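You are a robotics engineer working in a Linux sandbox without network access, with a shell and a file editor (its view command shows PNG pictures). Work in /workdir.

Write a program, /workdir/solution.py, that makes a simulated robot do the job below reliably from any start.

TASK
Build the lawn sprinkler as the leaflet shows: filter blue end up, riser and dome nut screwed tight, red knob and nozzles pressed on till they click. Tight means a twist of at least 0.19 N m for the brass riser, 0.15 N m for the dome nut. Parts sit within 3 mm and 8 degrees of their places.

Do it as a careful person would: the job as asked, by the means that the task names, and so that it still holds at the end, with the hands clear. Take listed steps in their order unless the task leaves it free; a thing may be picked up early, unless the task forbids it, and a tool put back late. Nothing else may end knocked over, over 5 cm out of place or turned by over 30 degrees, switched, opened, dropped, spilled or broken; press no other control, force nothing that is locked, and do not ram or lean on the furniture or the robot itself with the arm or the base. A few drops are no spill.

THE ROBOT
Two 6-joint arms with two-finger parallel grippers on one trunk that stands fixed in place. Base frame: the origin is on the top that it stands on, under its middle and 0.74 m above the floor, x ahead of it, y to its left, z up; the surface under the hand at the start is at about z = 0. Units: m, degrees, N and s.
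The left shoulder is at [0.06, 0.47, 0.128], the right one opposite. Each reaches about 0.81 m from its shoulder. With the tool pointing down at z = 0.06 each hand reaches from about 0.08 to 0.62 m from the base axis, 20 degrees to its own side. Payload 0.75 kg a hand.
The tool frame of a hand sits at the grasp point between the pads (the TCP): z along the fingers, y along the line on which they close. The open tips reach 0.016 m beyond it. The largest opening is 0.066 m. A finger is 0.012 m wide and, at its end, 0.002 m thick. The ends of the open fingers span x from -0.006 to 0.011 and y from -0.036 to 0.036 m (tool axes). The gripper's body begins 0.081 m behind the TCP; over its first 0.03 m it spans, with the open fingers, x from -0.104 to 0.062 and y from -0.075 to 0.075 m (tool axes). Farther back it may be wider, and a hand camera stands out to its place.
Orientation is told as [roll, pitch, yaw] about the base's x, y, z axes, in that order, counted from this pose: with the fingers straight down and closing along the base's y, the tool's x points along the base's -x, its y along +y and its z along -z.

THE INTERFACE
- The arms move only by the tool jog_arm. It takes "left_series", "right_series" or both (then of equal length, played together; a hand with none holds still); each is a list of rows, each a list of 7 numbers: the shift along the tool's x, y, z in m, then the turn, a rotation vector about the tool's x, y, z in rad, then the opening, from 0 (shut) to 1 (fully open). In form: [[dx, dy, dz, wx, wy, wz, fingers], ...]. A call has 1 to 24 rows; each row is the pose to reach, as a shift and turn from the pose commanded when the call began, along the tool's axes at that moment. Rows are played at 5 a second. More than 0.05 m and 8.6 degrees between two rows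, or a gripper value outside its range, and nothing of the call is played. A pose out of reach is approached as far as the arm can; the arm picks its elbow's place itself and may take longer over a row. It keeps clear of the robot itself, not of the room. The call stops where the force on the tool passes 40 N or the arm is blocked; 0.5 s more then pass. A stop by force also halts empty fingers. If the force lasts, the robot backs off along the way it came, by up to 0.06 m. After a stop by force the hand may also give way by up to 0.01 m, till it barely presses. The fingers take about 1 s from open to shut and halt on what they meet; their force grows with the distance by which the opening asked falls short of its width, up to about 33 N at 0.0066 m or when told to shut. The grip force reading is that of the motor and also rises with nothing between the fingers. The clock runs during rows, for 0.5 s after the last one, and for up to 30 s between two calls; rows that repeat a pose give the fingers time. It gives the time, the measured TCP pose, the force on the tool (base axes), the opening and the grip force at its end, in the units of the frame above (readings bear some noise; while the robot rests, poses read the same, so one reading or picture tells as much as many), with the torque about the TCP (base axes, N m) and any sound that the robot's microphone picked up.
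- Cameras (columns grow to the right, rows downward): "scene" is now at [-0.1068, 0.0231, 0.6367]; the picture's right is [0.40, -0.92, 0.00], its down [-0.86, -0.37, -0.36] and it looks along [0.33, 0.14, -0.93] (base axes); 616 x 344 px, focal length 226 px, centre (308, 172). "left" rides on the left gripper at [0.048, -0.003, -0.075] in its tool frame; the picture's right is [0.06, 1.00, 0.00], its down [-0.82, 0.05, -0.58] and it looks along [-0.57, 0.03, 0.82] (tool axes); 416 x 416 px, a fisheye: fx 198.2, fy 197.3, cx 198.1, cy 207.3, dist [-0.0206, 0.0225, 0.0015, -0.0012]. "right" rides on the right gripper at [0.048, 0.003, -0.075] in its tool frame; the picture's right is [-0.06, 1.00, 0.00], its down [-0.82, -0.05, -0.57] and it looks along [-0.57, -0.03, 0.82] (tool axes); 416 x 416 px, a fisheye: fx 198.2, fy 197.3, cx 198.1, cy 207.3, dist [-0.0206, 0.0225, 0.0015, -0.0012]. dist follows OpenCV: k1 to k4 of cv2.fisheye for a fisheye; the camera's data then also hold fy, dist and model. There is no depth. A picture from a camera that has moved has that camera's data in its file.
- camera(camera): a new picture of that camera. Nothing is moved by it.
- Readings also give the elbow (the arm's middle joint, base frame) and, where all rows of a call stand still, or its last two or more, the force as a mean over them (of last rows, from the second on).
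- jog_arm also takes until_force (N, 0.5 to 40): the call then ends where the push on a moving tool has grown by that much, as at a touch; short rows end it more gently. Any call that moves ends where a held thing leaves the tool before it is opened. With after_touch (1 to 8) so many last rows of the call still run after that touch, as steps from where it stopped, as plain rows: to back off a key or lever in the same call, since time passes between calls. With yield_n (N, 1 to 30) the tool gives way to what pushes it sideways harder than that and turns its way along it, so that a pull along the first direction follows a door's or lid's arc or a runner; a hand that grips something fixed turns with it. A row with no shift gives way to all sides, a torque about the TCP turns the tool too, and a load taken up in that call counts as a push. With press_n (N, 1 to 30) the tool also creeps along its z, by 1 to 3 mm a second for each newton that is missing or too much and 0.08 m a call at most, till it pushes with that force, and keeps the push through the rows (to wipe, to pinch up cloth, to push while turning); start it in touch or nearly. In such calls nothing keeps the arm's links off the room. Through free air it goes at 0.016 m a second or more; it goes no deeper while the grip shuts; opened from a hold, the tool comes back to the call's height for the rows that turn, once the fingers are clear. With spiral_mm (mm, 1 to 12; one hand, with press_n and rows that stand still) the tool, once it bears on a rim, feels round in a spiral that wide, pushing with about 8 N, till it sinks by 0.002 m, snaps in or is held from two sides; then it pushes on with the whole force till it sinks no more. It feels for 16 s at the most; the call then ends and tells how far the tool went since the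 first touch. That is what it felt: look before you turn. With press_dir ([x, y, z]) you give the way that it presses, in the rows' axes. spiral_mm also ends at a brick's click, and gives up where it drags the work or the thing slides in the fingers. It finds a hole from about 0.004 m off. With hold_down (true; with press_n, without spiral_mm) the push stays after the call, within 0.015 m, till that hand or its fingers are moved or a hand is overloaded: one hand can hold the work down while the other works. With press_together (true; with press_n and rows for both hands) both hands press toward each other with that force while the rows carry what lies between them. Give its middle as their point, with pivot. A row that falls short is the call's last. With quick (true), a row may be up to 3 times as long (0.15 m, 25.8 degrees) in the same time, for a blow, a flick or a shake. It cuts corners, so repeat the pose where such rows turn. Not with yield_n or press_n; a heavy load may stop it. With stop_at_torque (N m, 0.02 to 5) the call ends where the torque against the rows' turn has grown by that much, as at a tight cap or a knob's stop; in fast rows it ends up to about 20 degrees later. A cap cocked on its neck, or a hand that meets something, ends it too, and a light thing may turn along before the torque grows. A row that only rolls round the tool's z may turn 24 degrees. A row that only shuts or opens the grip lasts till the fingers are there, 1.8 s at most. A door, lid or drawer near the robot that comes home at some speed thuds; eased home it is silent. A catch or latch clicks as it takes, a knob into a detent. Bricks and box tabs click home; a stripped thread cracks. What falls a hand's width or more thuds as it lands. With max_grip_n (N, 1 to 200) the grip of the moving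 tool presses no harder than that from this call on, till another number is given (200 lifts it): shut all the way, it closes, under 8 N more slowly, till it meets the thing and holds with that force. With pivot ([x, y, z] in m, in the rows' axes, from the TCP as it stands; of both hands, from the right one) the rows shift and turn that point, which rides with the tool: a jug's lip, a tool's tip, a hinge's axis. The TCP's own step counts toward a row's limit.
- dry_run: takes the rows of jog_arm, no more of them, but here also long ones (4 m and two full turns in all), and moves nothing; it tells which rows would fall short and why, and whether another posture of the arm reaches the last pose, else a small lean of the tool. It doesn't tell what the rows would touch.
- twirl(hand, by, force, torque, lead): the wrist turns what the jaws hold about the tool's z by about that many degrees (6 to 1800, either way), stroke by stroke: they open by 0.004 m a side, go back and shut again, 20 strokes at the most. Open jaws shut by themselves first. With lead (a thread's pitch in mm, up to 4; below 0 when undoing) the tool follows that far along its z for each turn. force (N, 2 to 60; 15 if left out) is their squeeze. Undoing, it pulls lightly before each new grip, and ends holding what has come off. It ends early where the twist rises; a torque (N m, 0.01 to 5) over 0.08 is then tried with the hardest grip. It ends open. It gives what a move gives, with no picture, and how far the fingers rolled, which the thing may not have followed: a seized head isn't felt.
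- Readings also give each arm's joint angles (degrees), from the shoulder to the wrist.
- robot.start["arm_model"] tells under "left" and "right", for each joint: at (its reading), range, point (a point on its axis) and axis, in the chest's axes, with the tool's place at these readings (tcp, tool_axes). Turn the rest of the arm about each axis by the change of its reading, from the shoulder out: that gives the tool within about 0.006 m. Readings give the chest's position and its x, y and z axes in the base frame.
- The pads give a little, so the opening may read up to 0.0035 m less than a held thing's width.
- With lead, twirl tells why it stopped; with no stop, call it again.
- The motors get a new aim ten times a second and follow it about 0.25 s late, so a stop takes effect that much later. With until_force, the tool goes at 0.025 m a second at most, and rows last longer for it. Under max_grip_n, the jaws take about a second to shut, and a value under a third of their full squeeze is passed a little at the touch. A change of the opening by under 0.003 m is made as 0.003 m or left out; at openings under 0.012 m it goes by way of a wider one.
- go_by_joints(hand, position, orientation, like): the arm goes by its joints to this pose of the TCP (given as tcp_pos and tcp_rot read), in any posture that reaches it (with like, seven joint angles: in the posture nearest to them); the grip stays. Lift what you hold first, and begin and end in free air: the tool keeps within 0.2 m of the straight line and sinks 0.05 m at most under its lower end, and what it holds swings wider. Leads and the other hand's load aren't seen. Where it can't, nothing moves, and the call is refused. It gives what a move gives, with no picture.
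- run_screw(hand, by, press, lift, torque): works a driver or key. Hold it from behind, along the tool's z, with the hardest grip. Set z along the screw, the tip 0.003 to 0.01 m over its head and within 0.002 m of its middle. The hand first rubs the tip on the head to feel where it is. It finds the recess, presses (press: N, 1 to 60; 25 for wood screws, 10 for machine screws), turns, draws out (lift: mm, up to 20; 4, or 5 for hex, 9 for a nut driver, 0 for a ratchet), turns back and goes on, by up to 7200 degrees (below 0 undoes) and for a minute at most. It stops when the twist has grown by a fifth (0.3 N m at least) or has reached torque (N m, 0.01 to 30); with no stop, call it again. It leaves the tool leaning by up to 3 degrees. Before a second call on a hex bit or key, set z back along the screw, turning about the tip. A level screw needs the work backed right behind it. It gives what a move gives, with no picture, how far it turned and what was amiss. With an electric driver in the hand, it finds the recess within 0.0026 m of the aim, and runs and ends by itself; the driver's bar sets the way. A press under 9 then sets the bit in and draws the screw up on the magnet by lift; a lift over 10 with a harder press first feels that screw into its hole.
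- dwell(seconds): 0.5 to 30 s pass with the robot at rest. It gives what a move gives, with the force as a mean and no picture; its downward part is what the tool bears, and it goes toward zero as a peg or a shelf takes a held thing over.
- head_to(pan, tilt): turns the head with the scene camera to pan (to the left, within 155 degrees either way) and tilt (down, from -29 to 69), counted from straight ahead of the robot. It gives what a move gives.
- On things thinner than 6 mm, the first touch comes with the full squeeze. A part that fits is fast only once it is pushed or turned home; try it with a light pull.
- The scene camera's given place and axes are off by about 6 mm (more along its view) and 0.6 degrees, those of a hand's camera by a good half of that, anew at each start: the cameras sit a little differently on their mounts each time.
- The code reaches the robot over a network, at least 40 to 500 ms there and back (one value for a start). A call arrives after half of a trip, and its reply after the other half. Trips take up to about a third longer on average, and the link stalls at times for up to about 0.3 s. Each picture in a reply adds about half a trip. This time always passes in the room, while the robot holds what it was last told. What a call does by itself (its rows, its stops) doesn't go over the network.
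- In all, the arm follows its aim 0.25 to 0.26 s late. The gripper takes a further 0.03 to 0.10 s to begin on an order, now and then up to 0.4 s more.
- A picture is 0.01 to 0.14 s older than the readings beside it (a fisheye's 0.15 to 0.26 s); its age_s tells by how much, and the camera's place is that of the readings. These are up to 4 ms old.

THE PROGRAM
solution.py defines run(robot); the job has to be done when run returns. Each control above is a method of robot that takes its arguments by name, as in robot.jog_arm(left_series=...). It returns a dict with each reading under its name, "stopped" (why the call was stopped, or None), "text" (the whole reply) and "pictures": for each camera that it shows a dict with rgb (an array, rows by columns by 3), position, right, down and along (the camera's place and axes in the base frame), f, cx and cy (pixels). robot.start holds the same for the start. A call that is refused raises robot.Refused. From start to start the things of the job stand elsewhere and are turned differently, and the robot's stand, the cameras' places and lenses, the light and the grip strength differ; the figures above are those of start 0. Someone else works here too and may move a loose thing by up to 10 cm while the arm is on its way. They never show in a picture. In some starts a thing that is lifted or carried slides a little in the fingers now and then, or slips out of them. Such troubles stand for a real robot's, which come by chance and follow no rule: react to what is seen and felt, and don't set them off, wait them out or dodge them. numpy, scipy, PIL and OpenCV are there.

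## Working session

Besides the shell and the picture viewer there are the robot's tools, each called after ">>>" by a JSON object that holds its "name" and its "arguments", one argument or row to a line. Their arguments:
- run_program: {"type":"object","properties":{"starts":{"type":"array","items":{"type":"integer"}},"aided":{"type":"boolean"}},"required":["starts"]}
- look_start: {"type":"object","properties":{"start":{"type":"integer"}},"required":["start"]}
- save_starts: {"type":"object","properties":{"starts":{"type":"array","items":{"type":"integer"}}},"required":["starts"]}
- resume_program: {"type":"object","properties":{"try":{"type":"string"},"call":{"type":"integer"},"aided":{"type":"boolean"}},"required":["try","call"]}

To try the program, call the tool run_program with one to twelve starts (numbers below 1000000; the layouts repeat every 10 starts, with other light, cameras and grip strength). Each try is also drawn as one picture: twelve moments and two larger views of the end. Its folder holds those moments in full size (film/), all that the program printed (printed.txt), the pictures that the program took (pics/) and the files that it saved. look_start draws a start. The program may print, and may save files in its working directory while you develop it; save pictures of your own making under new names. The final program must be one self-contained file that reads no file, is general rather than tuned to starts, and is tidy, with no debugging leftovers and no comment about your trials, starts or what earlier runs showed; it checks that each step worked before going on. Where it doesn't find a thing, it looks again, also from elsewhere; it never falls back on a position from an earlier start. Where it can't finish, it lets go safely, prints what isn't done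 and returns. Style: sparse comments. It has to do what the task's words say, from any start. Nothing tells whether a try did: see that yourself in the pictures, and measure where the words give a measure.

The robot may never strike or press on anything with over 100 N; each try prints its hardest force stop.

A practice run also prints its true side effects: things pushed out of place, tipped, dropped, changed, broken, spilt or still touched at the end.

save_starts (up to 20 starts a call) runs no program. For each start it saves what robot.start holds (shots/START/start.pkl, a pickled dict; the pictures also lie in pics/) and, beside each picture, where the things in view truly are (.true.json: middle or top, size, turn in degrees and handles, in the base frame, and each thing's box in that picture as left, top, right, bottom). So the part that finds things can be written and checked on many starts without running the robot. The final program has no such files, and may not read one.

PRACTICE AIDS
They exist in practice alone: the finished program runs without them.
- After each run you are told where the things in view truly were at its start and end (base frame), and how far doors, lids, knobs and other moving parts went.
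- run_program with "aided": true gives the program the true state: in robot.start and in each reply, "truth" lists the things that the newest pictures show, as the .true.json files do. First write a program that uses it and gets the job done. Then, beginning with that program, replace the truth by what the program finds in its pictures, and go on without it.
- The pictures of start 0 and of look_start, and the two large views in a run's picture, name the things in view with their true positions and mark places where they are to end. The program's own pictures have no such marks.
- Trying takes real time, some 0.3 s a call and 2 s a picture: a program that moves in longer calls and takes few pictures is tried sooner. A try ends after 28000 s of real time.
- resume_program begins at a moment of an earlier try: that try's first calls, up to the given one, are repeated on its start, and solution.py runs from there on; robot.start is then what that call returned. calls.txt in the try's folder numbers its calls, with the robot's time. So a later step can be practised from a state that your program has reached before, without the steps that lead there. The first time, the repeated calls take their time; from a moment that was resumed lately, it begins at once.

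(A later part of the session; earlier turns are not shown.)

```bash
cd /workdir/dev; cat parts.py scout.py
```

```text
# ---------------------------------------------------------------- the things

class Stance:
    """A way of resting on the table, with points that show the thing and points beside it."""

    def __init__(self, solids, colours, pose, period, cell):
        self.pose, self.period, self.cell = pose, period, cell * MM
        extent = max(np.linalg.norm(apply(pose @ s.T, s.centre)[:2]) + s.reach for s in solids) + 0.015
        pitch = self.cell / 3
        line = np.arange(-extent, extent, pitch)
        grid = np.stack(np.meshgrid(line, line, [0.0]), -1).reshape(-1, 3)
        depth, colour, _ = cast([(solids, shifted(pose, -10 * Z))], unit(grid - 10 * Z))
        solid = np.isfinite(depth).reshape(len(line), -1)
        grid[:, 2] = np.where(solid.ravel(), 10 - depth, 0)
        grid[:, 2] = np.maximum(grid[:, 2] - 0.003, 0.7 * grid[:, 2])
        self.marks = []
        for c in colours:
            own = (colour == c).reshape(solid.shape)
            core = cv2.distanceTransform(own.astype(np.uint8), cv2.DIST_L2, 3).ravel() * pitch
            inner = grid[core > min(0.002, 0.6 * core.max())]
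            away = cv2.distanceTransform((~own).astype(np.uint8), cv2.DIST_L2, 3).ravel() * pitch
            outer = grid[(away > 1.3 * self.cell) & (away < 2.6 * self.cell)] * [1, 1, 0] + 0.7 * inner[:, 2].mean() * Z
            self.marks.append((c, scatter(inner, 36), scatter(outer, 36)))
        inner = self.marks[0][1]
        self.core = inner[np.argsort(np.linalg.norm(inner[:, :2], axis=1))[:4]]


def scatter(points, count):
    chosen, far = [0], np.full(len(points), np.inf)
    while len(chosen) < min(count, len(points)):
        far = np.minimum(far, np.linalg.norm(points[:, :2] - points[chosen[-1], :2], axis=1))
        chosen.append(far.argmax())
    return points[chosen]


def lying(radius, middle, droop=0.0):
    return frame(radius * MM * Z, turn(Y, 90 + droop)) @ frame(-middle * MM * Z)


PITCHES = (0, 5, 10, 17, 25, 35, 45, 55, 70, 90, 110, 130)


class Hold:
    """A way of pinching a thing: how far up its axis, how wide it is there, how far the hand may lean from it."""

    def __init__(self, height, width, lean, azimuths=range(0, 360, 10), centred=False):
        self.height, self.width, self.azimuths = height * MM, width * MM, np.array(azimuths, float)
        self.pitches = np.array([sign * p for p in PITCHES if p <= lean for sign in ((1, -1) if p else (1,))], float)
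        self.pinch = np.array([0 if centred else 2.7, 0, 13]) * MM

    def tool(self, pitch, azimuth):
        """The tool's pose in the thing's frame."""
        R, a = grip_axes(azimuth, pitch), np.radians(pitch)
        height = np.maximum(self.height, (1.5 + 3 * np.cos(a) + 5.3 * np.abs(np.sin(a))) * MM * (np.abs(pitch) < 60))
        return frame(height[..., None] * Z - R @ self.pinch, R)

    def level(self, pitch):
        """The same, on the side that is up when the thing lies."""
        return self.tool(pitch, 180.0 * (pitch < 0))


class EndHold(Hold):
    """Pinching a lying thing from end to end; the sign of the pitch tells which way round."""

    def __init__(self, length):
        super().__init__(length / 2, length, 0)
        self.pitches = np.array([1.0, -1.0])

    def tool(self, pitch, azimuth):
        R = about('z', azimuth) @ about('x', 90 * pitch) @ about('y', 90)
        return frame(self.height * Z - R @ self.pinch, R)

    def level(self, pitch):
        return self.tool(pitch, 0.0)


class Kind:
    """A sort of thing. Its frame has z along its axis, from the lower end; sizes are in mm.

    `bulk` lists cylinders (x, y, z, radius, half height) that fill it. It is fitted in the first of its `holds` and
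    moved about in the others. `slip` is how far it may be seen to shift in the fingers: across, along and in degrees.
    `guises` are the ways that it may look after a fall."""

    def __init__(self, name, solids, colours, rests, bulk, holds=(None,), squeeze=200, cell=3.0, faint=0.45,
                 slip=(4, 4, 10), proper=None):
        self.name, self.solids, self.colours, self.rests, self.cell = name, solids, colours, rests, cell
        self.bulk, self.final, self.holds, self.squeeze = np.array(bulk, float) * MM, holds[0], holds[1:], squeeze
        self.faint, self.slip, self.proper, self.guises = faint, slip, proper or self, [self]
        self.middle = Z * ((self.bulk[:, 2] + self.bulk[:, 4]).max() / 2)

    @cached_property
    def stances(self):
        return [Stance(self.solids, self.colours, pose, period, self.cell) for pose, period in self.rests]


def prism(radius, z0, z1, sides):
    return [radius * heading(360 * (k + 0.5) / sides) + z * Z for k in range(sides) for z in (z0, z1)]


def box(xs, ys, zs):
    return [(x, y, z) for x in xs for y in ys for z in zs]


UPRIGHT = (np.eye(4), 0)
STEM = np.array([62.3, 0, 0])
BARBS = [68 * heading(a) for a in (0, 120, 240)]

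FOOT = Kind('foot', [
    Lathe([(0, 0, GREEN), (85, 0, GREEN), (85, 6.2, GREEN), (21, 24, GREEN), (21, 34, GREEN), (10.6, 34, GREEN),
           (10.6, 45.5, BRASS), (7.05, 45.5, DARK), (7.05, 20, DARK), (0, 20, DARK)]),
    Lathe([(10, 15, GREEN), (10, 95.6, ORANGE), (12.8, 95.6, ORANGE), (12.8, 104, ORANGE), (7.8, 104, ORANGE),
           (7.8, 127, ORANGE), (0, 127, ORANGE)], (0, 0, 16.8), X),
    Lathe([(11, 10, GREEN), (11, 34.4, GREEN), (2.9, 34.4, GREEN), (2.9, 39, BRASS), (2.9, 44, BRASS), (0, 44, BRASS)], STEM)],
    (GREEN, ORANGE), [(np.eye(4), 360)],
    [(0, 0, 4, 85, 4), (0, 0, 8, 76, 6), (0, 0, 10, 55, 10), (0, 0, 17, 34, 8), (0, 0, 30, 21, 4), (0, 0, 40, 11, 6),
     (62, 0, 28, 11, 6.5), (62, 0, 39, 3, 5)] + [(x, 0, 17, 13, 13) for x in (40, 80, 98, 116)],
    [Hold(41, 21, 45)], cell=7)
KNOB = Kind('red knob', [Lathe([(0, 0, RED), (15, 0, RED), (15, 14.5, RED), (13.6, 16, RED), (0, 16, RED)])],
            (RED,), [UPRIGHT, (lying(15, 8), 360)], [(0, 0, 8, 15, 8)], [Hold(7.5, 30, 25), Hold(7.5, 30, 135), EndHold(16)], cell=4)
FILTER = Kind('filter', [Lathe([(0, 0, GREY), (5, 0, GREY), (6.2, 3, GREY), (6.2, 24, BLUE), (6.4, 24, BLUE),
                                (6.4, 36, BLUE), (0, 36, BLUE)])],
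              (BLUE,), [UPRIGHT, (lying(6.4, 30), 360)], [(0, 0, z, 6.4, 4.5) for z in (4.5, 13.5, 22.5, 31.5)],
              [Hold(31.5, 13, 25), Hold(30.5, 13, 135), EndHold(36)], squeeze=14)
RISER = Kind('riser', [
    Block(prism(18.25, 0, 25.8, 6), BRASS),
    Lathe([(15.7, 25, BRASS), (15.7, 28.7, BRASS), (8.4, 34.7, BRASS), (8.4, 58, BRASS), (12.8, 58, BRASS),
           (12.8, 59.8, BRASS), (4.63, 59.8, BRASS), (4.63, 104, BRASS), (3.7, 104, BRASS), (3.7, 112, BRASS),
           (2.7, 113, BRASS), (0, 113, BRASS)])],
    (BRASS,), [(lying(14.1, 45, 6), 360), (np.eye(4), 60)],
    [(0, 0, 7, 17, 7), (0, 0, 22, 17, 8), (0, 0, 37, 8.5, 7), (0, 0, 51, 8.5, 7), (0, 0, 59, 12, 2)]
    + [(0, 0, z, 4.3, 5) for z in (67, 77, 87, 97, 108)],
    [Hold(22.5, 32, 0, range(30, 360, 60), True), Hold(18, 36, 135, range(0, 360, 30))], cell=4)
BUSH = Kind('bush', [Lathe([(5.2, 0, WHITE), (12, 0, TABLE), (12, 8, WHITE), (5.2, 8, TABLE), (5.2, 0, TABLE)])],
            (WHITE,), [(frame(14 * MM * Z), 0), UPRIGHT], [(0, 0, 4, 12, 4)],
            [Hold(4.8, 24, 20), Hold(4.8, 24, 135)], faint=0.12, slip=(3, 2, 3))
ROTOR = Kind('rotor', [Lathe([(0, 0, BRASS), (16, 0, BRASS), (16, 28, BRASS), (4.6, 28, DARK), (4.6, 1, DARK),
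                              (0, 1, DARK)])]
             + [Lathe([(3.55, 10, BRASS), (3.55, 64, BRASS)], (0, 0, 5.8), b) for b in BARBS]
             + [Lathe([(0, 5, BRASS), (3.6, 5, BRASS), (3.6, 20, BRASS), (7.9, 20, BRASS), (7.9, 23.8, BRASS),
                       (3.05, 23.8, BRASS), (3.05, 31.6, BRASS), (0, 31.6, BRASS)], b) for b in BARBS],
             (BRASS,), [(np.eye(4), 120)],
             [(0, 0, 14, 16, 14)] + [(*(f * b[:2]), z, r, h) for b in BARBS for f, z, r, h in (
                 (0.35, 6, 6, 3.5), (0.55, 6, 6, 3.5), (0.75, 6, 6, 3.5), (1, 13, 8, 11), (1, 28, 3, 4))],
             [Hold(19, 32, 25), Hold(19, 32, 45)], cell=4)
HUB = Hold(19, 32, 0, centred=True)
DOME = [(13.8, 11, BRASS), (13, 15.1, BRASS), (10.6, 18.7, BRASS), (6.9, 21.4, BRASS), (2.4, 22.8, BRASS), (0, 23, BRASS)]
# The nut's wall mirrors the table while it stands, so its outline is no guide then.
NUT = Kind('dome nut', [Lathe(DOME), Lathe([(0, 0, BRASS), (13.8, 0, BRASS), DOME[0]], traced=False)],
           (BRASS,), [UPRIGHT], [(0, 0, 7, 14.2, 7), (0, 0, 18, 11, 5)],
           [Hold(6.5, 28.4, 0, centred=True), Hold(6.5, 28.4, 55)], cell=4, slip=(1, 3, 1))
# Toppled, it lies past level. A quarter turn leaves it aslant, and from there it drops onto its base.
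ASLANT = turn(Y, 34) @ Z
NUT.guises.append(Kind(
    'dome nut', [Lathe([(0, 0, DARK), (3.6, 0, BRASS), (14, 0, BRASS), (14, 11, BRASS)] + DOME[1:], 13.6 * Z - 7 * ASLANT, ASLANT)],
    (BRASS,), [(lying(15.7, 13.6), 360)], [(0, 0, 14, 15, 14)], [NUT.final, Hold(13.6, 28.4, 135, (0, 180))], cell=4,
    slip=(2, 2, 3), proper=NUT))
NOZZLE = Kind('nozzle', [Lathe([(0, 0, ORANGE), (7.9, 0, ORANGE), (7.9, 15, ORANGE), (4.8, 21, ORANGE),
                                (0, 21, ORANGE)])],
              (ORANGE,), [(lying(8, 10), 360), UPRIGHT], [(0, 0, 5, 8, 5), (0, 0, 15.5, 8, 5.5)],
              [Hold(8.5, 16, 25), Hold(8.5, 16, 135), EndHold(21)])
POSTS = [np.array([x, 0, 14]) for x in (2, 51.5)]
BOARD = Kind('board', [Block(box((-75, 75), (-22, 22), (0, 6)), WOOD), Block(box((-75, -31), (-22, 22), (0, 20)), WOOD)]
             + [Lathe([(5.5, 0, TABLE), (11.7, 0, TABLE), (11.7, 7.7, WHITE), (5.5, 7.7, WHITE)], p) for p in POSTS],
             (WOOD, WHITE), [(np.eye(4), 360)],
             [(x, y, 3, 13, 3) for x in range(-20, 70, 21) for y in (-11, 11)]
             + [(x, y, 10, 13, 10) for x in (-64, -42) for y in (-11, 11)] + [(p[0], 0, 10, 9, 7) for p in POSTS], cell=4)

# The leaflet leans on a stand that faces its own x; the ellipses are its green drawings.
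EASEL = np.array([[0.098, 0.0], [-0.058, 0.268], [-0.098, 0.0]])
EASEL_HALF = 0.211
DRAWINGS = np.array([[-159, 222, 38, 19], [-72, 201, 28, 13], [45, 200, 40, 13], [144, 201, 22, 11],
                     [-57, 114, 20, 9], [-159, 27, 18, 9], [-34, 31, 28, 13], [114, 50, 30, 33]]) * MM
LEAFLET = [Block([(x / MM, y / MM, z / MM) for x, z in EASEL for y in (-EASEL_HALF, EASEL_HALF)], WHITE, False)]


def fingers(gap):
    h = gap / MM / 2
    blades = [[(x, s * (h + y), 16) for x in (-1.6, 8.2) for y in (0.2, 1.8)]
              + [(x, s * (h + y), -14) for x in (-12, 14.4) for y in (3.1, 15)] for s in (1, -1)]
    roots = [[(x, s * (h + y), -13.9) for x in (-12, 14.4) for y in (3.1, 15)]
             + [(x, s * (h + y), -55) for x in (-27, 28) for y in (5, 32)] for s in (1, -1)]
    return [Block(b, DARK) for b in blades] + [Block(b, DARK, False) for b in roots]


# ---------------------------------------------------------------- knowing where things are

TABLE_MIDDLE = np.array([0.25, 0, 0])


class Lost(Exception):
    """A thing that the job needs is nowhere to be seen."""


class Scout:
    def __init__(self, link, room):
        self.link, self.room, self.leaflet_score = link, room, 0.25

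    def panorama(self, pans=(80, -80, 0)):
        views = []
        for pan in pans:
            self.link.call('head_to', pan=pan, tilt=66)
            views.append(self.link.picture('scene'))
        return views

    def overview(self, arm):
        """Pictures of the table from high up."""
        views = []
        for waist, wrist, roll in ((-20, 95, 0), (25, 80, 0), (70, 80, 0), (70, 100, 100)):
            self.room.go(arm, np.array([waist, -5, 75, 0, wrist, roll], float))
            views.append(arm.look())
        return views

    def peer(self, point, before=None, steepness=0.85):
        """A close, slanting picture of a point, from another side than the picture `before`."""
        for lean, far in ((0.7, 0.21), (1.2, 0.33)):
            for arm in sorted(self.room.arms, key=lambda a: np.linalg.norm(a.chain.shoulder - point)):
                self.room.hand_over(arm)
                Q = self.room.viewpoints(arm, point, (0.17, far), lean, 0.07)
                if len(Q):
                    eyes = (arm.chain.fk(Q) @ arm.mount)[:, :3, 3]
                    sight, slant = point + np.linspace(0.3, 1, 8)[:, None, None] * (eyes - point), unit(eyes - point)
                    merit = (20 * np.minimum(self.room.distance(sight).min(0), 0.02)
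                             - 2 * np.abs(slant[:, 2] - steepness) - np.abs(Q - arm.q).max(1) / 600)
                    if before:
                        merit += np.minimum(np.linalg.norm(slant - unit(before.pose[:3, 3] - point), axis=1), 0.7)
                    arm.opening = 0.0 if arm.load else 1.0
                    self.room.go(arm, Q[merit.argmax()])
                    return arm.look()
        raise Trouble('no view of the place')

    def singling_out(self, things, view):
        """The picture with the other things marked: they may hide these or look like them."""
        view = copy(view)
        view.free, view.clutter = view.free.copy(), list(view.clutter)
        for other in self.room.things:
            if other not in things:
                view.clutter.append((other.kind.solids, inv(view.pose) @ other.pose))
                if other.kind is FOOT or other.kind.colours[0] == things[0].kind.colours[0]:
                    view.hide(other.kind.solids, other.pose)
        return view

    def spot(self, thing, views, centre, radius):
        """The thing as close pictures show it near a point, or None."""
        views, best, chosen = [self.singling_out([thing], view) for view in views], 0, None
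        for kind in thing.kind.proper.guises if thing.handled else [thing.kind]:
            for score, pose in scan(views, kind, centre, radius, count=2)[:4]:
                found = fit(views, kind.solids, pose, (5, 5, 0.5, 0.01, 0.01, 15), pivot=kind.middle)
                self.link.robot.note(tag='spot', kind=kind.name, score=score, quality=found.quality, count=found.count, pose=found.pose)
                if score > kind.faint and found.quality > 0.5 and found.count > 12 and score * found.quality ** 2 > best:
                    best, chosen = score * found.quality ** 2, Thing(kind, found.pose)
        return chosen

    def refresh(self, thing, view):
        """Measures a thing that should be where it was. Tells whether it is."""
        kind, view = thing.kind, self.singling_out([thing], view)
        for reaches in ((4, 3, 2, 2), (12, 8, 5, 3, 2, 2)):
            found = fit([view], kind.solids, thing.pose, (6, 6, 0.5, 0.01, 0.01, 12), pivot=kind.middle, reaches=reaches)
            shown = showing(view, kind.solids, found.pose, kind.colours[0])
            self.link.robot.note(tag='refresh', kind=kind.name, shown=shown, quality=found.quality, count=found.count, pose=found.pose, was=thing.pose)
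            if found.quality > 0.7 - 0.025 * len(reaches) and shown > 0.5:
                self.room.move(thing, found.pose)
                return True
        return False

    def leads(self, thing, views):
        views = [self.singling_out([thing], view) for view in views]
        found = [f for view in views for f in scan([view], thing.kind, TABLE_MIDDLE, 0.68, self.reachable)]
        return [apply(pose, thing.kind.middle) for _, pose in sorted(found, key=lambda f: -f[0])]

    def reachable(self, points):
        reach = np.min([np.linalg.norm((points - arm.chain.shoulder)[:, :2], axis=1) for arm in self.room.arms], 0)
        return (reach > 0.11) & (reach < 0.74) & (points[:, 0] > -0.2)

    def search(self, thing, leads, tries):
        """Looks closely at one lead after another."""
        seen = []
        for point in leads:
            if len(seen) < tries and all(np.linalg.norm(point - p) > 0.06 for p in seen):
                seen.append(point)
                with suppress(Trouble):
                    view = self.peer(point)
                    found = self.spot(thing, [view], point, 0.04) or self.spot(thing, [view], point, 0.14)
                    found = found and self.spot(thing, [view, self.peer(found.middle, view)], found.middle, 0.04)
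                    if found:
                        thing.kind = found.kind
                        self.room.move(thing, found.pose)
                        return True
        return False

    def locate(self, thing):
        """Finds a thing: where it was last, then wherever wider pictures suggest, then all over the table."""
        if thing.base:
            self.search(thing.base, [thing.base.middle], 1)
        near = None if thing.pose is None else thing.middle * [1, 1, 0] + 0.012 * Z
        if near is not None and self.search(thing, [near], 1):
            return
        for arm in self.room.arms:
            self.room.park(arm)
        views = self.panorama()
        if self.search(thing, self.leads(thing, views), 3):
            return
        for arm in self.room.arms:
            views = self.overview(arm)
            self.room.park(arm)
            if self.search(thing, self.leads(thing, views), 3):
                return
        grid = np.array([(x, y, 0.01) for x in np.arange(0, 0.7, 0.16) for y in np.arange(-0.48, 0.5, 0.16)])
        grid = grid[self.reachable(grid)]
        if not self.search(thing, sorted(grid, key=lambda p: np.linalg.norm(p - (TABLE_MIDDLE if near is None else near))), 30):
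            raise Lost(f'the {thing.kind.name} was not found')

    def note_leaflet(self, views, foot):
        for view in views:
            view = copy(view)
            view.free = view.free.copy()
            view.hide(FOOT.solids, foot.pose)
            score, pose = find_leaflet(view)
            if score > self.leaflet_score:
                self.leaflet_score, self.room.leaflet = score, pose

    def survey(self):
        """Finds the foot and the leaflet, calibrates both arms and finds all the parts."""
        room = self.room
        for arm in room.arms:
            arm.sync()
        views = [View(self.link.robot.start['pictures']['scene'])] + self.panorama((60, -60))
        foot = Thing(FOOT, self.rough_foot(views))
        room.things.append(foot)
        self.note_leaflet(views, foot)
        for arm in room.arms:
            room.go(arm, np.array([arm.q[0], -10, 68, 0, 105, arm.q[5]]))
            room.park(arm)
        views = self.panorama()
        foot.pose = self.rough_foot(views)
        self.note_leaflet(views, foot)
        feet = []
        for arm in room.arms:
            self.note_leaflet(self.overview(arm), foot)
            room.park(arm)
        for arm in room.arms:
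            gauge = Gauge(arm, foot)
            feet.append(gauge.run(room))
            debug(arm.hand, gauge.x[:6], round(gauge.misfit, 2), foot.pose[:2, 3] / MM, round(bearing(foot.pose[:3, 0]), 1))
            room.park(arm)
        foot.pose = reconcile(room.arms, feet)
        self.leaflet_score = min(self.leaflet_score, 0.3)
        for arm in room.arms:
            views += self.overview(arm)
            room.park(arm)
        self.note_leaflet(views[-8:], foot)
        for kind in (ROTOR, RISER, KNOB, NUT, NOZZLE, NOZZLE, NOZZLE, FILTER, BOARD):
            thing = Thing(kind, None)
            if not self.search(thing, self.leads(thing, views), 4):
                self.locate(thing)
            room.things.append(thing)
        room.things += [Thing(BUSH, thing.pose @ frame(post * MM), thing) for post in POSTS]

    def rough_foot(self, views):
        found = [f for view in views for f in scan([view], FOOT, TABLE_MIDDLE, 0.5, count=2)]
        if not found:
            raise Lost('the foot was not found')
        return max(found, key=lambda f: f[0])[1]
```

```bash
cd /workdir/dev; cat sight.py; cat core.py
```

```text
# ---------------------------------------------------------------- finding and measuring

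def spread_out(points, spots):
    """Points of a thing for each of many (x, y, heading) places."""
    a = np.radians(spots[:, 2:])
    c, s = np.cos(a), np.sin(a)
    return np.stack([spots[:, :1] + c * points[:, 0] - s * points[:, 1],
                     spots[:, 1:2] + s * points[:, 0] + c * points[:, 1], points[:, 2] + 0 * a], -1)


def tint(views, points, colour, past_dark=True):
    """Mean score of a colour over each row of points, and the share of them that was in sight."""
    total = seen = share = 0
    for view in views:
        P = apply(inv(view.pose), points)
        px = view.project(P)
        weight = view.inside(px) * (P[..., 2] > 0.01) * view.sample(view.free, px)
        score = view.sample(view.colour[..., colour], px)
        if past_dark:
            weight = weight * np.maximum(score, 1 - view.sample(view.colour[..., DARK], px))
        total, seen = total + (weight * score).sum(-1), seen + weight.sum(-1)
        share = np.maximum(share, weight.mean(-1))
    return total / np.maximum(seen, 1e-6), share


def likeness(views, marks, spots):
    total = 0
    for k, (colour, inner, outer) in enumerate(marks):
        inside, share = tint(views, spread_out(inner, spots), colour)
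        outside = tint(views, spread_out(outer, spots), colour)[0]
        total = total + (inside - outside) * ramp(share, 0.15, 0.8) * (0.25 if k else 1)
    return total / (0.75 + 0.25 * len(marks))


def climb(score, spot, steps, rounds=4):
    moves = np.array(np.meshgrid(*[(0, -1, 1) if s else (0,) for s in steps])).reshape(3, -1).T * steps
    for _ in range(rounds):
        values = score(spot + moves)
        spot, moves = spot + moves[values.argmax()], moves * 0.62
    return values.max(), spot


def place_of(spot):
    return frame([spot[0], spot[1], 0], turn(Z, spot[2]))


def scan(views, kind, centre, radius, allowed=None, count=4):
    """Likely poses of a kind of thing on the table around a point, as (score, pose), best first."""
    found = []
    for stance in kind.stances:
        line = np.arange(-radius, radius, stance.cell)
        spots = np.stack(np.meshgrid(centre[0] + line, centre[1] + line, [0.0]), -1).reshape(-1, 3)
        spots = spots[np.linalg.norm(spots[:, :2] - centre[:2], axis=1) <= radius]
        hint = tint(views, spread_out(stance.core, spots), stance.marks[0][0], False)[0]
        spots = spots[np.argsort(-hint)[:min(1500, (hint > 0.15).sum())]]
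        if allowed and len(spots):
            spots = spots[allowed(spots * [1, 1, 0])]
        if not len(spots):
            continue
        step = 15 if kind.bulk[:, 3].max() + np.ptp(kind.bulk[:, :3]) > 0.05 else 30
        spots = np.vstack([spots + [0, 0, a] for a in np.arange(0, max(stance.period, 1), step)])
        score = partial(likeness, views, stance.marks)
        values = score(spots)
        for _ in range(count):
            k = values.argmax()
            if values[k] < 0.1:
                break
            value, spot = climb(score, spots[k], np.array([stance.cell, stance.cell, step * bool(stance.period)]) / 2)
            found.append((value, place_of(spot) @ stance.pose))
            values[np.linalg.norm(spots[:, :2] - spots[k, :2], axis=1) < 0.015] = 0
    return sorted(found, key=lambda f: -f[0])


def find_leaflet(view):
    """Score and pose of the leaflet, found by its green drawings."""
    a = np.radians(np.arange(0, 360, 45))

    def rings(grow, add):
        u = DRAWINGS[:, :1] + (DRAWINGS[:, 2:3] * grow + add) * np.cos(a)
        v = DRAWINGS[:, 1:2] + (DRAWINGS[:, 3:] * grow + add) * np.sin(a)
        return np.stack([0.095 - v * 0.5, u, v * 0.866], -1).reshape(-1, 3)

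    inner, outer = rings(0.6, 0), rings(1, 0.012)
    score = partial(likeness, [view], [(GREEN, inner, outer)])
    spots, yaws = [np.zeros((0, 3))], np.arange(0, 360, 4.0)
    _, _, stats, middles = cv2.connectedComponentsWithStats((view.colour[..., GREEN] > 0.5).astype(np.uint8))
    blobs = [k for k in np.argsort(-stats[:, 4])[1:16] if stats[k, 4] > 8]
    for ray in view.rays(middles[blobs]) @ view.pose[:3, :3].T:
        for mark in inner.reshape(-1, len(a), 3).mean(1)[[0, 2, 6, 7]]:
            if ray[2] < -0.2:
                p = view.pose[:3, 3] + ray * (mark[2] - view.pose[2, 3]) / ray[2]
                spots.append(np.column_stack([(p - about('z', yaws) @ mark)[:, :2], yaws]))
    spots = np.vstack(spots)
    facing = ((view.pose[:2, 3] - spots[:, :2]) * heading(spots[:, 2])[:2].T).sum(1) > -0.35
    spots = spots[facing & (np.linalg.norm(spots[:, :2] - [0.15, 0], axis=1) < 0.75)]
    if not len(spots):
        return 0.0, None
    value, spot = max((climb(score, s, np.array([0.008, 0.008, 2]), 6) for s in spots[np.argsort(-score(spots))[:8]]),
                      key=lambda f: f[0])
    return value, place_of(spot)


Fit = namedtuple('Fit', 'pose quality count information')


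def fit(views, solids, pose, spread, axes=np.eye(3), pivot=(0, 0, 0), reaches=(6, 3, 2, 2), span=1.0):
    """Moves a model till its outline lies on the pictures' edges.

    `spread` tells how far it may be off along and about `axes`, in mm and degrees.
    Only what lies within `span` of the pivot counts."""
    centre = apply(pose, pivot)
    prior = 1 / np.maximum(np.r_[np.array(spread[:3]) * MM, np.radians(spread[3:])], 1e-6) ** 2
    x, now = np.zeros(6), pose
    for reach in reaches:
        J, offset, match = [], [], []
        for view in views:
            P, px, normal, colour = outline(view, [(solids, inv(view.pose) @ now)] + view.clutter, 0)
            near = np.linalg.norm(apply(view.pose, P) - apply(now, pivot), axis=1) < span
            P, px, normal, colour = P[near], px[near], normal[near], colour[:, near]
            if len(P):
                o, m = find_edges(view, px, normal, colour, reach)
                g = np.stack([((view.project(P + 1e-5 * e) - px) * normal).sum(1) / 1e-5
                              for e in axes.T @ view.pose[:3, :3]], 1)
                lever = (apply(view.pose, P) - apply(now, pivot)) @ axes
                J.append(np.hstack([g, np.cross(lever, g)]))
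                offset.append(o)
                match.append(m)
        if sum(map(len, J)) < 6:
            return Fit(pose, 0.0, 0, np.zeros((6, 6)))
        J, offset, match = np.vstack(J), np.concatenate(offset), np.concatenate(match)
        trust = ramp(match, 0.08, 0.4) * min(1, 40 * len(views) / len(J)) / 0.35 ** 2
        step = np.zeros(6)
        for k in range(8):
            weight = trust / (1 + ((J @ step - offset) / max(0.45, reach / (1.5 + k))) ** 2)
            H = J.T @ (J * weight[:, None])
            step = np.linalg.solve(H + np.diag(prior), J.T @ (weight * offset) - prior * x)
        x = x + step
        R = Rot.from_rotvec(axes @ x[3:]).as_matrix()
        now = frame(centre + axes @ x[:3] + R @ (pose[:3, 3] - centre), R @ pose[:3, :3])
    good = (match > 0.1) / (1 + ((J @ step - offset) / 1.0) ** 4)
    return Fit(now, float(good.mean()), len(J), H)


def showing(view, solids, pose, colour):
    """How well the picture has a colour where a model's visible faces have it."""
    T = inv(view.pose) @ pose
    corners = view.project(np.vstack([apply(T @ s.T, s.contour(inv(T @ s.T)[:3, 3], 0.02)[0]) for s in solids]))
    low, high = np.clip(corners.min(0), 0, view.size - 1), np.clip(corners.max(0), 0, view.size - 1)
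    px = np.stack(np.meshgrid(*[np.arange(a, b, max(0.5, (b - a) / 120)) for a, b in zip(low, high)]), -1).reshape(-1, 2)
    px = px[view.inside(px)]
    _, colours, owner = cast([(solids, T)] + view.clutter, view.rays(px))
    px = px[(owner == 0) & (colours == colour)]
    return float(view.sample(view.colour[..., colour], px).mean()) if len(px) > 4 else 0.0
from collections import namedtuple
from contextlib import suppress
from copy import copy
from functools import cached_property, partial

import cv2
import numpy as np
from scipy.optimize import least_squares
from scipy.spatial import ConvexHull
from scipy.spatial.transform import Rotation as Rot

X, Y, Z = np.eye(3)
DOWN = np.diag([-1.0, 1.0, -1.0])
MM = 0.001


# ---------------------------------------------------------------- geometry

def unit(v):
    v = np.asarray(v, float)
    return v / np.maximum(np.linalg.norm(v, axis=-1, keepdims=True), 1e-12)


def turn(axis, degrees):
    return Rot.from_rotvec(unit(axis) * np.radians(degrees)).as_matrix()


def rotvec(R):
    return Rot.from_matrix(R).as_rotvec()


def frame(p=(0, 0, 0), R=np.eye(3)):
    T = np.zeros(np.broadcast_shapes(np.shape(p)[:-1], np.shape(R)[:-2]) + (4, 4))
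    T[..., :3, :3], T[..., :3, 3], T[..., 3, 3] = R, p, 1
    return T


def inv(T):
    R = np.swapaxes(T[..., :3, :3], -1, -2)
    return frame(-(R @ T[..., :3, 3:])[..., 0], R)


def apply(T, P):
    return np.asarray(P) @ T[:3, :3].T + T[:3, 3]


def shifted(T, d):
    return frame(T[..., :3, 3] + d, T[..., :3, :3])


def difference(A, B):
    """Shift and rotation vector that lead from pose B to pose A."""
    return np.concatenate([A[..., :3, 3] - B[..., :3, 3],
                           rotvec(A[..., :3, :3] @ np.swapaxes(B[..., :3, :3], -1, -2))], -1)


def twist(x):
    return frame(x[:3], Rot.from_rotvec(x[3:]).as_matrix())


def angle(a, b):
    return float(np.degrees(np.arccos(np.clip(unit(a) @ unit(b), -1, 1))))


def align(a, b):
    n = np.cross(a, b)
    if np.linalg.norm(n) < 1e-9:
        return np.eye(3) if np.dot(a, b) > 0 else turn(np.cross(a, [0.3, 0.5, 0.81]), 180)
    return turn(n, angle(a, b))


def heading(degrees):
    return np.array([np.cos(np.radians(degrees)), np.sin(np.radians(degrees)), 0.0 * degrees])


def bearing(v):
    return float(np.degrees(np.arctan2(v[1], v[0])))


def wrap(degrees, period=360.0):
    return (degrees + period / 2) % period - period / 2


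# ---------------------------------------------------------------- pictures

TABLE, GREEN, BRASS, RED, ORANGE, BLUE, WHITE, WOOD, DARK, GREY = range(10)


def ramp(v, lo, hi):
    return np.clip((v - lo) / (hi - lo), 0, 1)


class View:
    """One picture: its lens, its stated pose and a score for each colour."""

    def __init__(self, pic):
        self.pose = frame(pic['position'], Rot.from_matrix(np.column_stack(
            [pic['right'], pic['down'], pic['along']])).as_matrix())
        self.f = np.array([pic['f'], pic.get('fy', pic['f'])], float)
        self.c = np.array([pic['cx'], pic['cy']], float) - 0.5
        self.dist = np.array(pic['dist'], float) if pic.get('model') == 'fisheye' else None
        self.rgb = np.asarray(pic['rgb'], np.float32)
        self.size = np.array(self.rgb.shape[1::-1])
        self.colour = self._scores(cv2.GaussianBlur(self.rgb, (0, 0), 0.6))
        self.free = np.ones(self.rgb.shape[:2], np.float32)
        self.clutter = []

    def hide(self, solids, pose):
        """Leaves out of any search what these solids cover."""
        px = np.stack(np.meshgrid(*[np.arange(n // 2) * 2 + 0.5 for n in self.size]), -1)
        hit = np.isfinite(cast([(solids, inv(self.pose) @ pose)], self.rays(px).reshape(-1, 3))[0])
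        cover = cv2.dilate(hit.reshape(px.shape[:2]).astype(np.float32), np.ones((3, 3)))
        self.free *= 1 - cv2.resize(cover, tuple(self.size))

    @staticmethod
    def _scores(rgb):
        r, g, b = np.moveaxis(0.65 * np.log((rgb + 8) / (285 - rgb)), 2, 0)
        top = rgb.max(2)
        sample = np.stack([r - g, g - b], -1)[(rgb.min(2) > 55) & (top < 245)][::5]
        neutral = np.array([0.09, 0.19])
        for reach in (0.25, 0.18, 0.1, 0.1):
            near = np.linalg.norm(sample - neutral, axis=1) < reach
            if near.sum() > 50:
                neutral = np.median(sample[near], axis=0)
        rg, gb = r - g - neutral[0], g - b - neutral[1]
        hue, sat = np.degrees(np.arctan2(gb, rg)), np.hypot(rg, gb)
        s = np.zeros(rgb.shape[:2] + (10,), np.float32)
        s[..., GREEN] = ramp(-rg, 0.08, 0.3) * ramp(gb, -0.2, -0.05)
        s[..., BLUE] = ramp(-gb, 0.18, 0.45) * ramp(-rg, 0.02, 0.2)
        s[..., BRASS] = ramp(gb, 0.17, 0.55) * ramp(hue, 46, 58) * ramp(-hue, -108, -96)
        s[..., RED] = ramp(rg, 0.25, 0.7) * ramp(-hue, -15, -6) * ramp(hue, -50, -30)
        s[..., ORANGE] = ramp(rg, 0.18, 0.55) * ramp(hue, 4, 13) * ramp(-hue, -52, -40)
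        s[..., WOOD] = ramp(sat, 0.07, 0.18) * ramp(-sat, -0.7, -0.45) * ramp(hue, 15, 30) * ramp(-hue, -80, -62)
        plain = ramp(-sat, -0.36, -0.16)
        lit = top[(top > 60) & (sat < 0.2)]
        level = top / (np.median(lit) if len(lit) else 150)
        s[..., DARK] = ramp(-level, -0.55, -0.35) * ramp(-sat, -0.55, -0.3)
        s[..., WHITE] = plain * np.maximum(0.5 + 1.5 * np.log(level + 0.01), 0)
        s[..., TABLE] = s[..., GREY] = plain * (1 - s[..., DARK])
        return s

    def project(self, P):
        """Pixels of points given in the camera's own frame."""
        P = np.asarray(P, float)
        if self.dist is None:
            return P[..., :2] / np.maximum(P[..., 2:], 1e-6) * self.f + self.c
        r = np.maximum(np.hypot(P[..., 0], P[..., 1]), 1e-12)
        return P[..., :2] * (self._bend(np.arctan2(r, P[..., 2])) / r)[..., None] * self.f + self.c

    def _bend(self, t):
        k, u = self.dist, t * t
        return t * (1 + u * (k[0] + u * (k[1] + u * (k[2] + u * k[3]))))

    def rays(self, px):
        q = (np.asarray(px, float) - self.c) / self.f
        if self.dist is None:
            return unit(np.concatenate([q, np.ones_like(q[..., :1])], -1))
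        r = np.maximum(np.linalg.norm(q, axis=-1), 1e-12)
        t = np.minimum(r, 1.6)
        for _ in range(5):
            t = t * np.minimum(r, 1.6) / self._bend(t)
        return np.concatenate([q * (np.sin(t) / r)[..., None], np.cos(t)[..., None]], -1)

    def inside(self, px, margin=3):
        ok = np.all((px > margin) & (px < self.size - 1 - margin), -1)
        if self.dist is not None:
            ok &= np.linalg.norm(px - self.c, axis=-1) < 205 - margin
        return ok

    def sample(self, image, px):
        px = np.asarray(px, np.float32)
        x0 = np.clip(np.floor(px[..., 0]).astype(int), 0, self.size[0] - 2)
        y0 = np.clip(np.floor(px[..., 1]).astype(int), 0, self.size[1] - 2)
        a, b = np.clip(px[..., 0] - x0, 0, 1), np.clip(px[..., 1] - y0, 0, 1)
        if image.ndim == 3:
            a, b = a[..., None], b[..., None]
        return ((image[y0, x0] * (1 - a) + image[y0, x0 + 1] * a) * (1 - b)
                + (image[y0 + 1, x0] * (1 - a) + image[y0 + 1, x0 + 1] * a) * b)


# ---------------------------------------------------------------- solids

class Lathe:
    """A solid of revolution; the profile lists (radius, height, colour of the next face) in mm."""

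    def __init__(self, profile, at=(0, 0, 0), axis=Z, traced=True):
        self.T = frame(np.array(at, float) * MM, align(Z, axis))
        p = np.array([q[:2] for q in profile], float) * MM
        self.r0, self.z0, self.r1, self.z1 = p[:-1, 0], p[:-1, 1], p[1:, 0], p[1:, 1]
        self.colours = np.array([q[2] for q in profile[:-1]])
        self.rims = p[p[:, 0] > 0]
        self.traced = traced
        self.centre = np.array([0, 0, (p[:, 1].min() + p[:, 1].max()) / 2])
        self.reach = np.hypot(p[:, 0], p[:, 1] - self.centre[2]).max()

    def cast(self, o, d):
        dz = np.where(np.abs(d[:, 2:]) < 1e-9, 1e-9, d[:, 2:])
        flat = np.abs(self.z1 - self.z0) < 1e-7
        k = (self.r1 - self.r0) / np.where(flat, 1, self.z1 - self.z0)
        ro = self.r0 + k * (o[2] - self.z0)
        dd, od, oo = (d[:, :2] ** 2).sum(1, keepdims=True), d[:, :2] @ o[:2, None], o[:2] @ o[:2]
        a, b, c = dd - (k * dz) ** 2, od - ro * k * dz, oo - ro ** 2
        a = np.where(np.abs(a) < 1e-12, 1e-12, a)
        disc = b * b - a * c
        root = np.sqrt(np.maximum(disc, 0))
        best = np.full(a.shape, np.inf)
        for t in ((-b - root) / a, (-b + root) / a):
            z = o[2] + t * dz
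            ok = ~flat & (disc > 0) & (t > 0) & ((z - self.z0) * (z - self.z1) <= 0)
            best = np.where(ok, np.minimum(best, t), best)
        t = (self.z0 - o[2]) / dz
        r = np.sqrt(np.maximum(oo + 2 * t * od + t * t * dd, 0))
        best = np.where(flat & (t > 0) & ((r - self.r0) * (r - self.r1) <= 0), t, best)
        face = best.argmin(1)
        return best.min(1), self.colours[face]

    def contour(self, o, spacing):
        P, D = [], []
        for r, z in self.rims:
            a = np.linspace(0, 2 * np.pi, int(np.clip(2 * np.pi * r / spacing, 16, 150)), endpoint=False)
            P.append(np.column_stack([r * np.cos(a), r * np.sin(a), np.full(len(a), z)]))
            D.append(np.column_stack([-np.sin(a), np.cos(a), 0 * a]))
        for r0, z0, r1, z1 in zip(self.r0, self.z0, self.r1, self.z1):
            if abs(z1 - z0) < 1e-7:
                continue
            c = (r0 + (r1 - r0) / (z1 - z0) * (o[2] - z0)) / max(np.hypot(o[0], o[1]), 1e-9)
            if abs(c) >= 1:
                continue
            n = int(max(1, round(np.hypot(r1 - r0, z1 - z0) / spacing)))
            s = (np.arange(n)[:, None] + 0.5) / n
            for a in np.arctan2(o[1], o[0]) + np.arccos(c) * np.array([1, -1]):
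                e = np.array([np.cos(a), np.sin(a), 0])
                p0, p1 = r0 * e + z0 * Z, r1 * e + z1 * Z
                P.append(p0 + s * (p1 - p0))
                D.append(np.tile(unit(p1 - p0), (n, 1)))
        return np.vstack(P), np.vstack(D)


class Block:
    """A convex solid spanned by its corners, in mm."""

    def __init__(self, corners, colour, traced=True):
        pts = np.array(corners, float) * MM
        hull = ConvexHull(pts)
        self.T, self.colour, self.traced = np.eye(4), colour, traced
        self.planes = np.unique(hull.equations.round(7), axis=0)
        self.centre = pts.mean(0)
        self.reach = np.linalg.norm(pts - self.centre, axis=1).max()
        self.edges = []
        for i, (face, others) in enumerate(zip(hull.simplices, hull.neighbors)):
            for k, j in enumerate(others):
                if j > i and hull.equations[i, :3] @ hull.equations[j, :3] < 0.9999:
                    self.edges.append(pts[np.delete(face, k)])

    def cast(self, o, d):
        slope = d @ self.planes[:, :3].T
        t = -(self.planes[:, :3] @ o + self.planes[:, 3]) / np.where(np.abs(slope) < 1e-12, 1e-12, slope)
        enter = np.where(slope < 0, t, -np.inf).max(1)
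        leave = np.where(slope >= 0, t, np.inf).min(1)
        return np.where((enter < leave) & (enter > 0), enter, np.inf), np.full(len(d), self.colour)

    def contour(self, o, spacing):
        P, D = [], []
        for a, b in self.edges:
            n = int(np.clip(np.linalg.norm(b - a) / spacing, 1, 60))
            P.append(a + (np.arange(n)[:, None] + 0.5) / n * (b - a))
            D.append(np.tile(unit(b - a), (n, 1)))
        return np.vstack(P), np.vstack(D)


def cast(items, rays):
    """Depth, colour and item met by each ray; items are (solids, pose in the camera's frame)."""
    depth, colour, owner = np.full(len(rays), np.inf), np.full(len(rays), TABLE), np.full(len(rays), -1)
    for i, (solids, T) in enumerate(items):
        for solid in solids:
            A = T @ solid.T
            c = apply(A, solid.centre)
            near = np.flatnonzero(c @ c - np.maximum(rays @ c, 0) ** 2 < solid.reach ** 2)
            if len(near):
                t, col = solid.cast(inv(A)[:3, 3], rays[near] @ A[:3, :3])
                hit = t < depth[near]
                depth[near[hit]], colour[near[hit]], owner[near[hit]] = t[hit], col[hit], i
    return depth, colour, owner


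def outline(view, items, index, step=2.0):
    """Points of one item where the picture should change colour: place, normal and both colours."""
    solids, T = items[index]
    P, D = [], []
    for solid in solids:
        if solid.traced:
            A = T @ solid.T
            far = np.linalg.norm(apply(A, solid.centre))
            p, d = solid.contour(inv(A)[:3, 3], step * far / view.f[0])
            P.append(apply(A, p))
            D.append(d @ A[:3, :3].T)
    P, D = np.vstack(P), np.vstack(D)
    px = view.project(P)
    normal = unit(view.project(P + D * 1e-4) - px)[:, ::-1] * [1, -1]
    keep = view.inside(px) & (P[:, 2] > 0.005)
    P, px, normal = P[keep], px[keep], normal[keep]
    n = len(P)
    depth, colour, owner = (v.reshape(2, n) for v in cast(
        items, view.rays(np.vstack([px - 0.08 * normal, px + 0.08 * normal]))))
    far = np.linalg.norm(P, axis=1)
    keep = ((colour[0] != colour[1]) & (np.abs(depth.min(0) - far) < 0.025 * far)
            & (owner[depth.argmin(0), np.arange(n)] == index))
    P, px, normal, colour = P[keep], px[keep], normal[keep], colour[:, keep]
    wider = cast(items, view.rays(np.vstack([px - 1.8 * normal, px + 1.8 * normal])))[1].reshape(2, -1)
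    keep = (wider == colour).all(0)
    return P[keep], px[keep], normal[keep], colour[:, keep]


def find_edges(view, px, normal, colour, reach):
    """Offset along each normal to the best matching edge, and how good the match is."""
    pad = 4
    s = np.arange(-2 * reach - pad, 2 * reach + pad + 1) * 0.5
    line = px[:, None] + s[None, :, None] * normal[:, None]
    rgb = view.sample(view.rgb, line)
    scores = view.sample(view.colour, line)
    row = np.arange(len(px))
    a, b = scores[row, :, colour[0]], scores[row, :, colour[1]]
    n = len(s) - 2 * pad

    def at(v, k):
        return v[:, pad + k:pad + k + n]

    def before(v):
        return (at(v, -4) + at(v, -3)) / 2

    def after(v):
        return (at(v, 4) + at(v, 3)) / 2

    drop, rise = np.clip(before(a) - after(a), 0, 1), np.clip(after(b) - before(b), 0, 1)
    vague = np.isin(colour, (TABLE, GREY))
    match = np.where(vague[:1].T, rise * (0.4 + 0.6 * before(a)),
                     np.where(vague[1:].T, drop * (0.4 + 0.6 * after(b)), np.sqrt(drop * rise)))
    hidden = np.maximum(before(scores[..., DARK]), after(scores[..., DARK]))
    match *= np.where((colour == DARK).any(0)[:, None], 1, 1 - 0.9 * hidden)
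    slope = np.linalg.norm(at(rgb, 1) - at(rgb, -1), axis=2)
    merit = match * np.sqrt(slope) * (1 - 0.3 * (s[pad:-pad] / reach) ** 2)
    k = merit.argmax(1)
    window = rgb[row[:, None], k[:, None] + np.arange(2 * pad + 1)]
    lo, hi = window[:, :2].mean(1), window[:, -2:].mean(1)
    mix = np.einsum('nkc,nc->nk', window - lo[:, None], hi - lo) / (((hi - lo) ** 2).sum(1)[:, None] + 1e-6)
    offset = s[pad + k] - 0.5 * (np.clip(mix[:, 1:-1], -0.1, 1.1) - 0.5).sum(1)
    return offset, match[row, k]
```

```bash
cd /workdir/dev; cat nz.py notes.py resume.py e11.py ed.py pv.py; cat span.py; ls ../runs | tail -20
```

```text
from tools import *
import sys
def T(r):
    t = r.get('truth') or []; return t if isinstance(t, list) else t['things']
for s in sys.argv[2:]:
    L = load(int(sys.argv[1]), s); print('==', s); last = {}; line = []
    for i, (n, kw, r) in enumerate(L):
        if n == 'note' and kw['tag'] == 'mark' and kw.get('kind') == 'nozzle' and line: print(*line); line = []
        if n != 'jog_arm': continue
        for t in T(r): last[t['name']] = t
        rows = kw.get('left_series') or kw.get('right_series'); hand = 'left' if 'left_series' in kw else 'right'
        tcp = np.array(r[hand + '_tcp_pos'])
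        nz = [t for t in T(r) if 'nozzle' in t['name'] and np.linalg.norm(np.array(t['centre']) - tcp) < 0.03 and 0.1 < t['centre'][2] < 0.1425]
        if not nz or len(rows) != 4 or r[hand + '_finger_gap'] > 0.02: continue
        t, ro, nut = nz[0], last['sprinkler rotor'], last['dome nut']
        d = (np.array(t['centre']) - nut['centre']) * 1000
        if not line: line.append(i)
        F = np.array(r[hand + '_wrist_force']); e = unit(d * [1, 1, 0])
        line.append(f"|r{np.hypot(*d[:2]):.0f} t{np.radians(wrap(bearing(d) - ro['yaw'] - 60 + 30, 60) - 30) * 68 if 0 else np.radians(wrap(bearing(d) - ro['yaw'], 60)) * 68:.0f} z{t['centre'][2] * 1000:.0f} {t['tilt']}/{ro['tilt']}/{last['sprinkler foot']['tilt']} F{F[2]:.0f},{-F @ e:.0f}" + '*' * ('heard' in r['text']))
    print(*line)
from tools import *
import sys
L = load(int(sys.argv[1]), sys.argv[2]); tags = sys.argv[3].split(','); lo, hi = (map(int, sys.argv[4:6]) if len(sys.argv) > 4 else (0, 99999))
def d(A, B, pivot=np.zeros(3)):
    x = difference(A @ frame(pivot), B @ frame(pivot)); return ' '.join(f'{v:.1f}' for v in np.r_[x[:3] / MM, np.degrees(x[3:])])
creep = []
for i, (n, kw, r) in enumerate(L):
    if not lo <= i <= hi: continue
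    if n == 'note' and kw['tag'] == 'creep':
        creep.append(','.join(f'{v:.1f}' for v in kw['miss'] / MM)); continue
    if n != 'note' and 'events' in tags and (r.get('stopped') or 'sound' in r.get('text', '')): print(i, n, r['stopped'], [l for l in r['text'].split('\n') if 'sound' in l])
    if n != 'note': continue
    if creep and 'creep' in tags: print(i, 'creep', ' | '.join(creep))
    creep = []
    t = kw['tag']
    if t not in tags: continue
    if t in ('refresh', 'foot', 'mark'): print(i, t, kw.get('kind', ''), f"q{kw['quality']:.2f} s{kw.get('shown', 0):.2f} n{kw['count']}", d(kw['pose'], kw['was']), *(['whole', d(kw['whole'], kw['was'])] if 'whole' in kw else []))
    elif t == 'inhand': p = KINDS[kw['kind']].final.height * Z; print(i, t, kw['kind'], np.round(kw['quality'], 2), kw['count'], 'wide', d(kw['wide'], kw['was'], p), 'near', d(kw['near'], kw['was'], p))
    elif t == 'spot': print(i, t, kw['kind'], f"{kw['score']:.2f} q{kw['quality']:.2f}", kw['pose'][:3, 3] / MM, kw['pose'][:3, 2])
    else: print(i, {k: v for k, v in kw.items() if k not in ('things', 'arms', 'leaflet')})
"""usage: resume.py run start name  -> writes /workdir/dev/state.py and prints the call number"""
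from tools import *
import sys, base64, zlib
L = load(int(sys.argv[1]), sys.argv[2]); st = dict(state(L, sys.argv[3] if len(sys.argv) > 3 else None))
def plain(v):
    if isinstance(v, np.ndarray): return ('np', v.tolist())
    if isinstance(v, np.generic): return v.item()
    if isinstance(v, dict): return {k: plain(x) for k, x in v.items()}
    if isinstance(v, (list, tuple)): return [plain(x) for x in v]
    return v
open('/workdir/dev/state.py', 'w').write('STATE = ' + repr(plain(st)) + '\n')
print('resume', glob.glob(f'/workdir/runs/{int(sys.argv[1]):03d}_start{sys.argv[2]}')[0], 'call', st['call'], st['name'])
def main(robot):
    link, room, scout, more = restore(robot)
    job = Job(link, room, scout)
    for k, step in enumerate(STEPS):
        if k < FIRST:
            thing = next((t for t in room.things if t.kind is step.kind and not t.fitted), None)
            if k < 2 and thing: thing.pose, thing.base, thing.fitted = job.seat(step), job.foot, True
            continue
        if k > LAST: break
        job.do(step)
        snapshot(robot, room, f'step{k}')
def sub(f, a, b, n=1):
    s = open(f).read(); assert a in s, (f, a); open(f, 'w').write(s.replace(a, b, n))
def between(f, a, b, new):
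    """replaces from the start of a up to the start of b"""
    s = open(f).read(); i = s.index(a); j = s.index(b, i + 1) if b else len(s); open(f, 'w').write(s[:i] + new + s[j:])
from tools import *
import sys
L = load(int(sys.argv[1]), sys.argv[2]); idx = [i for i, (n, kw, r) in enumerate(L) if n == 'camera']
print(idx)
sel = [idx[int(k)] for k in sys.argv[3].split(',')]
ims = []
for i in sel:
    p = list(L[i][2]['pictures'].values())[0]['rgb']
    im = up(np.asarray(p)[110:330, 90:310], 2).copy() if len(sys.argv) < 5 else np.asarray(p).copy()
    cv2.putText(im, str(i), (5, 20), 0, 0.7, (255, 0, 255), 2); ims.append(im)
grid(ims, 4 if len(ims) > 6 else 3)
FIRST, LAST = 6, 9
018_start14
019_start11
020_start11
021_start11
022_start11
023_start11
024_start11
025_start11
026_start11
027_start11
028_start11
029_start11
030_start11
031_start11
032_start10
032_start11
032_start13
032_start14
032_start17
032_start18
```

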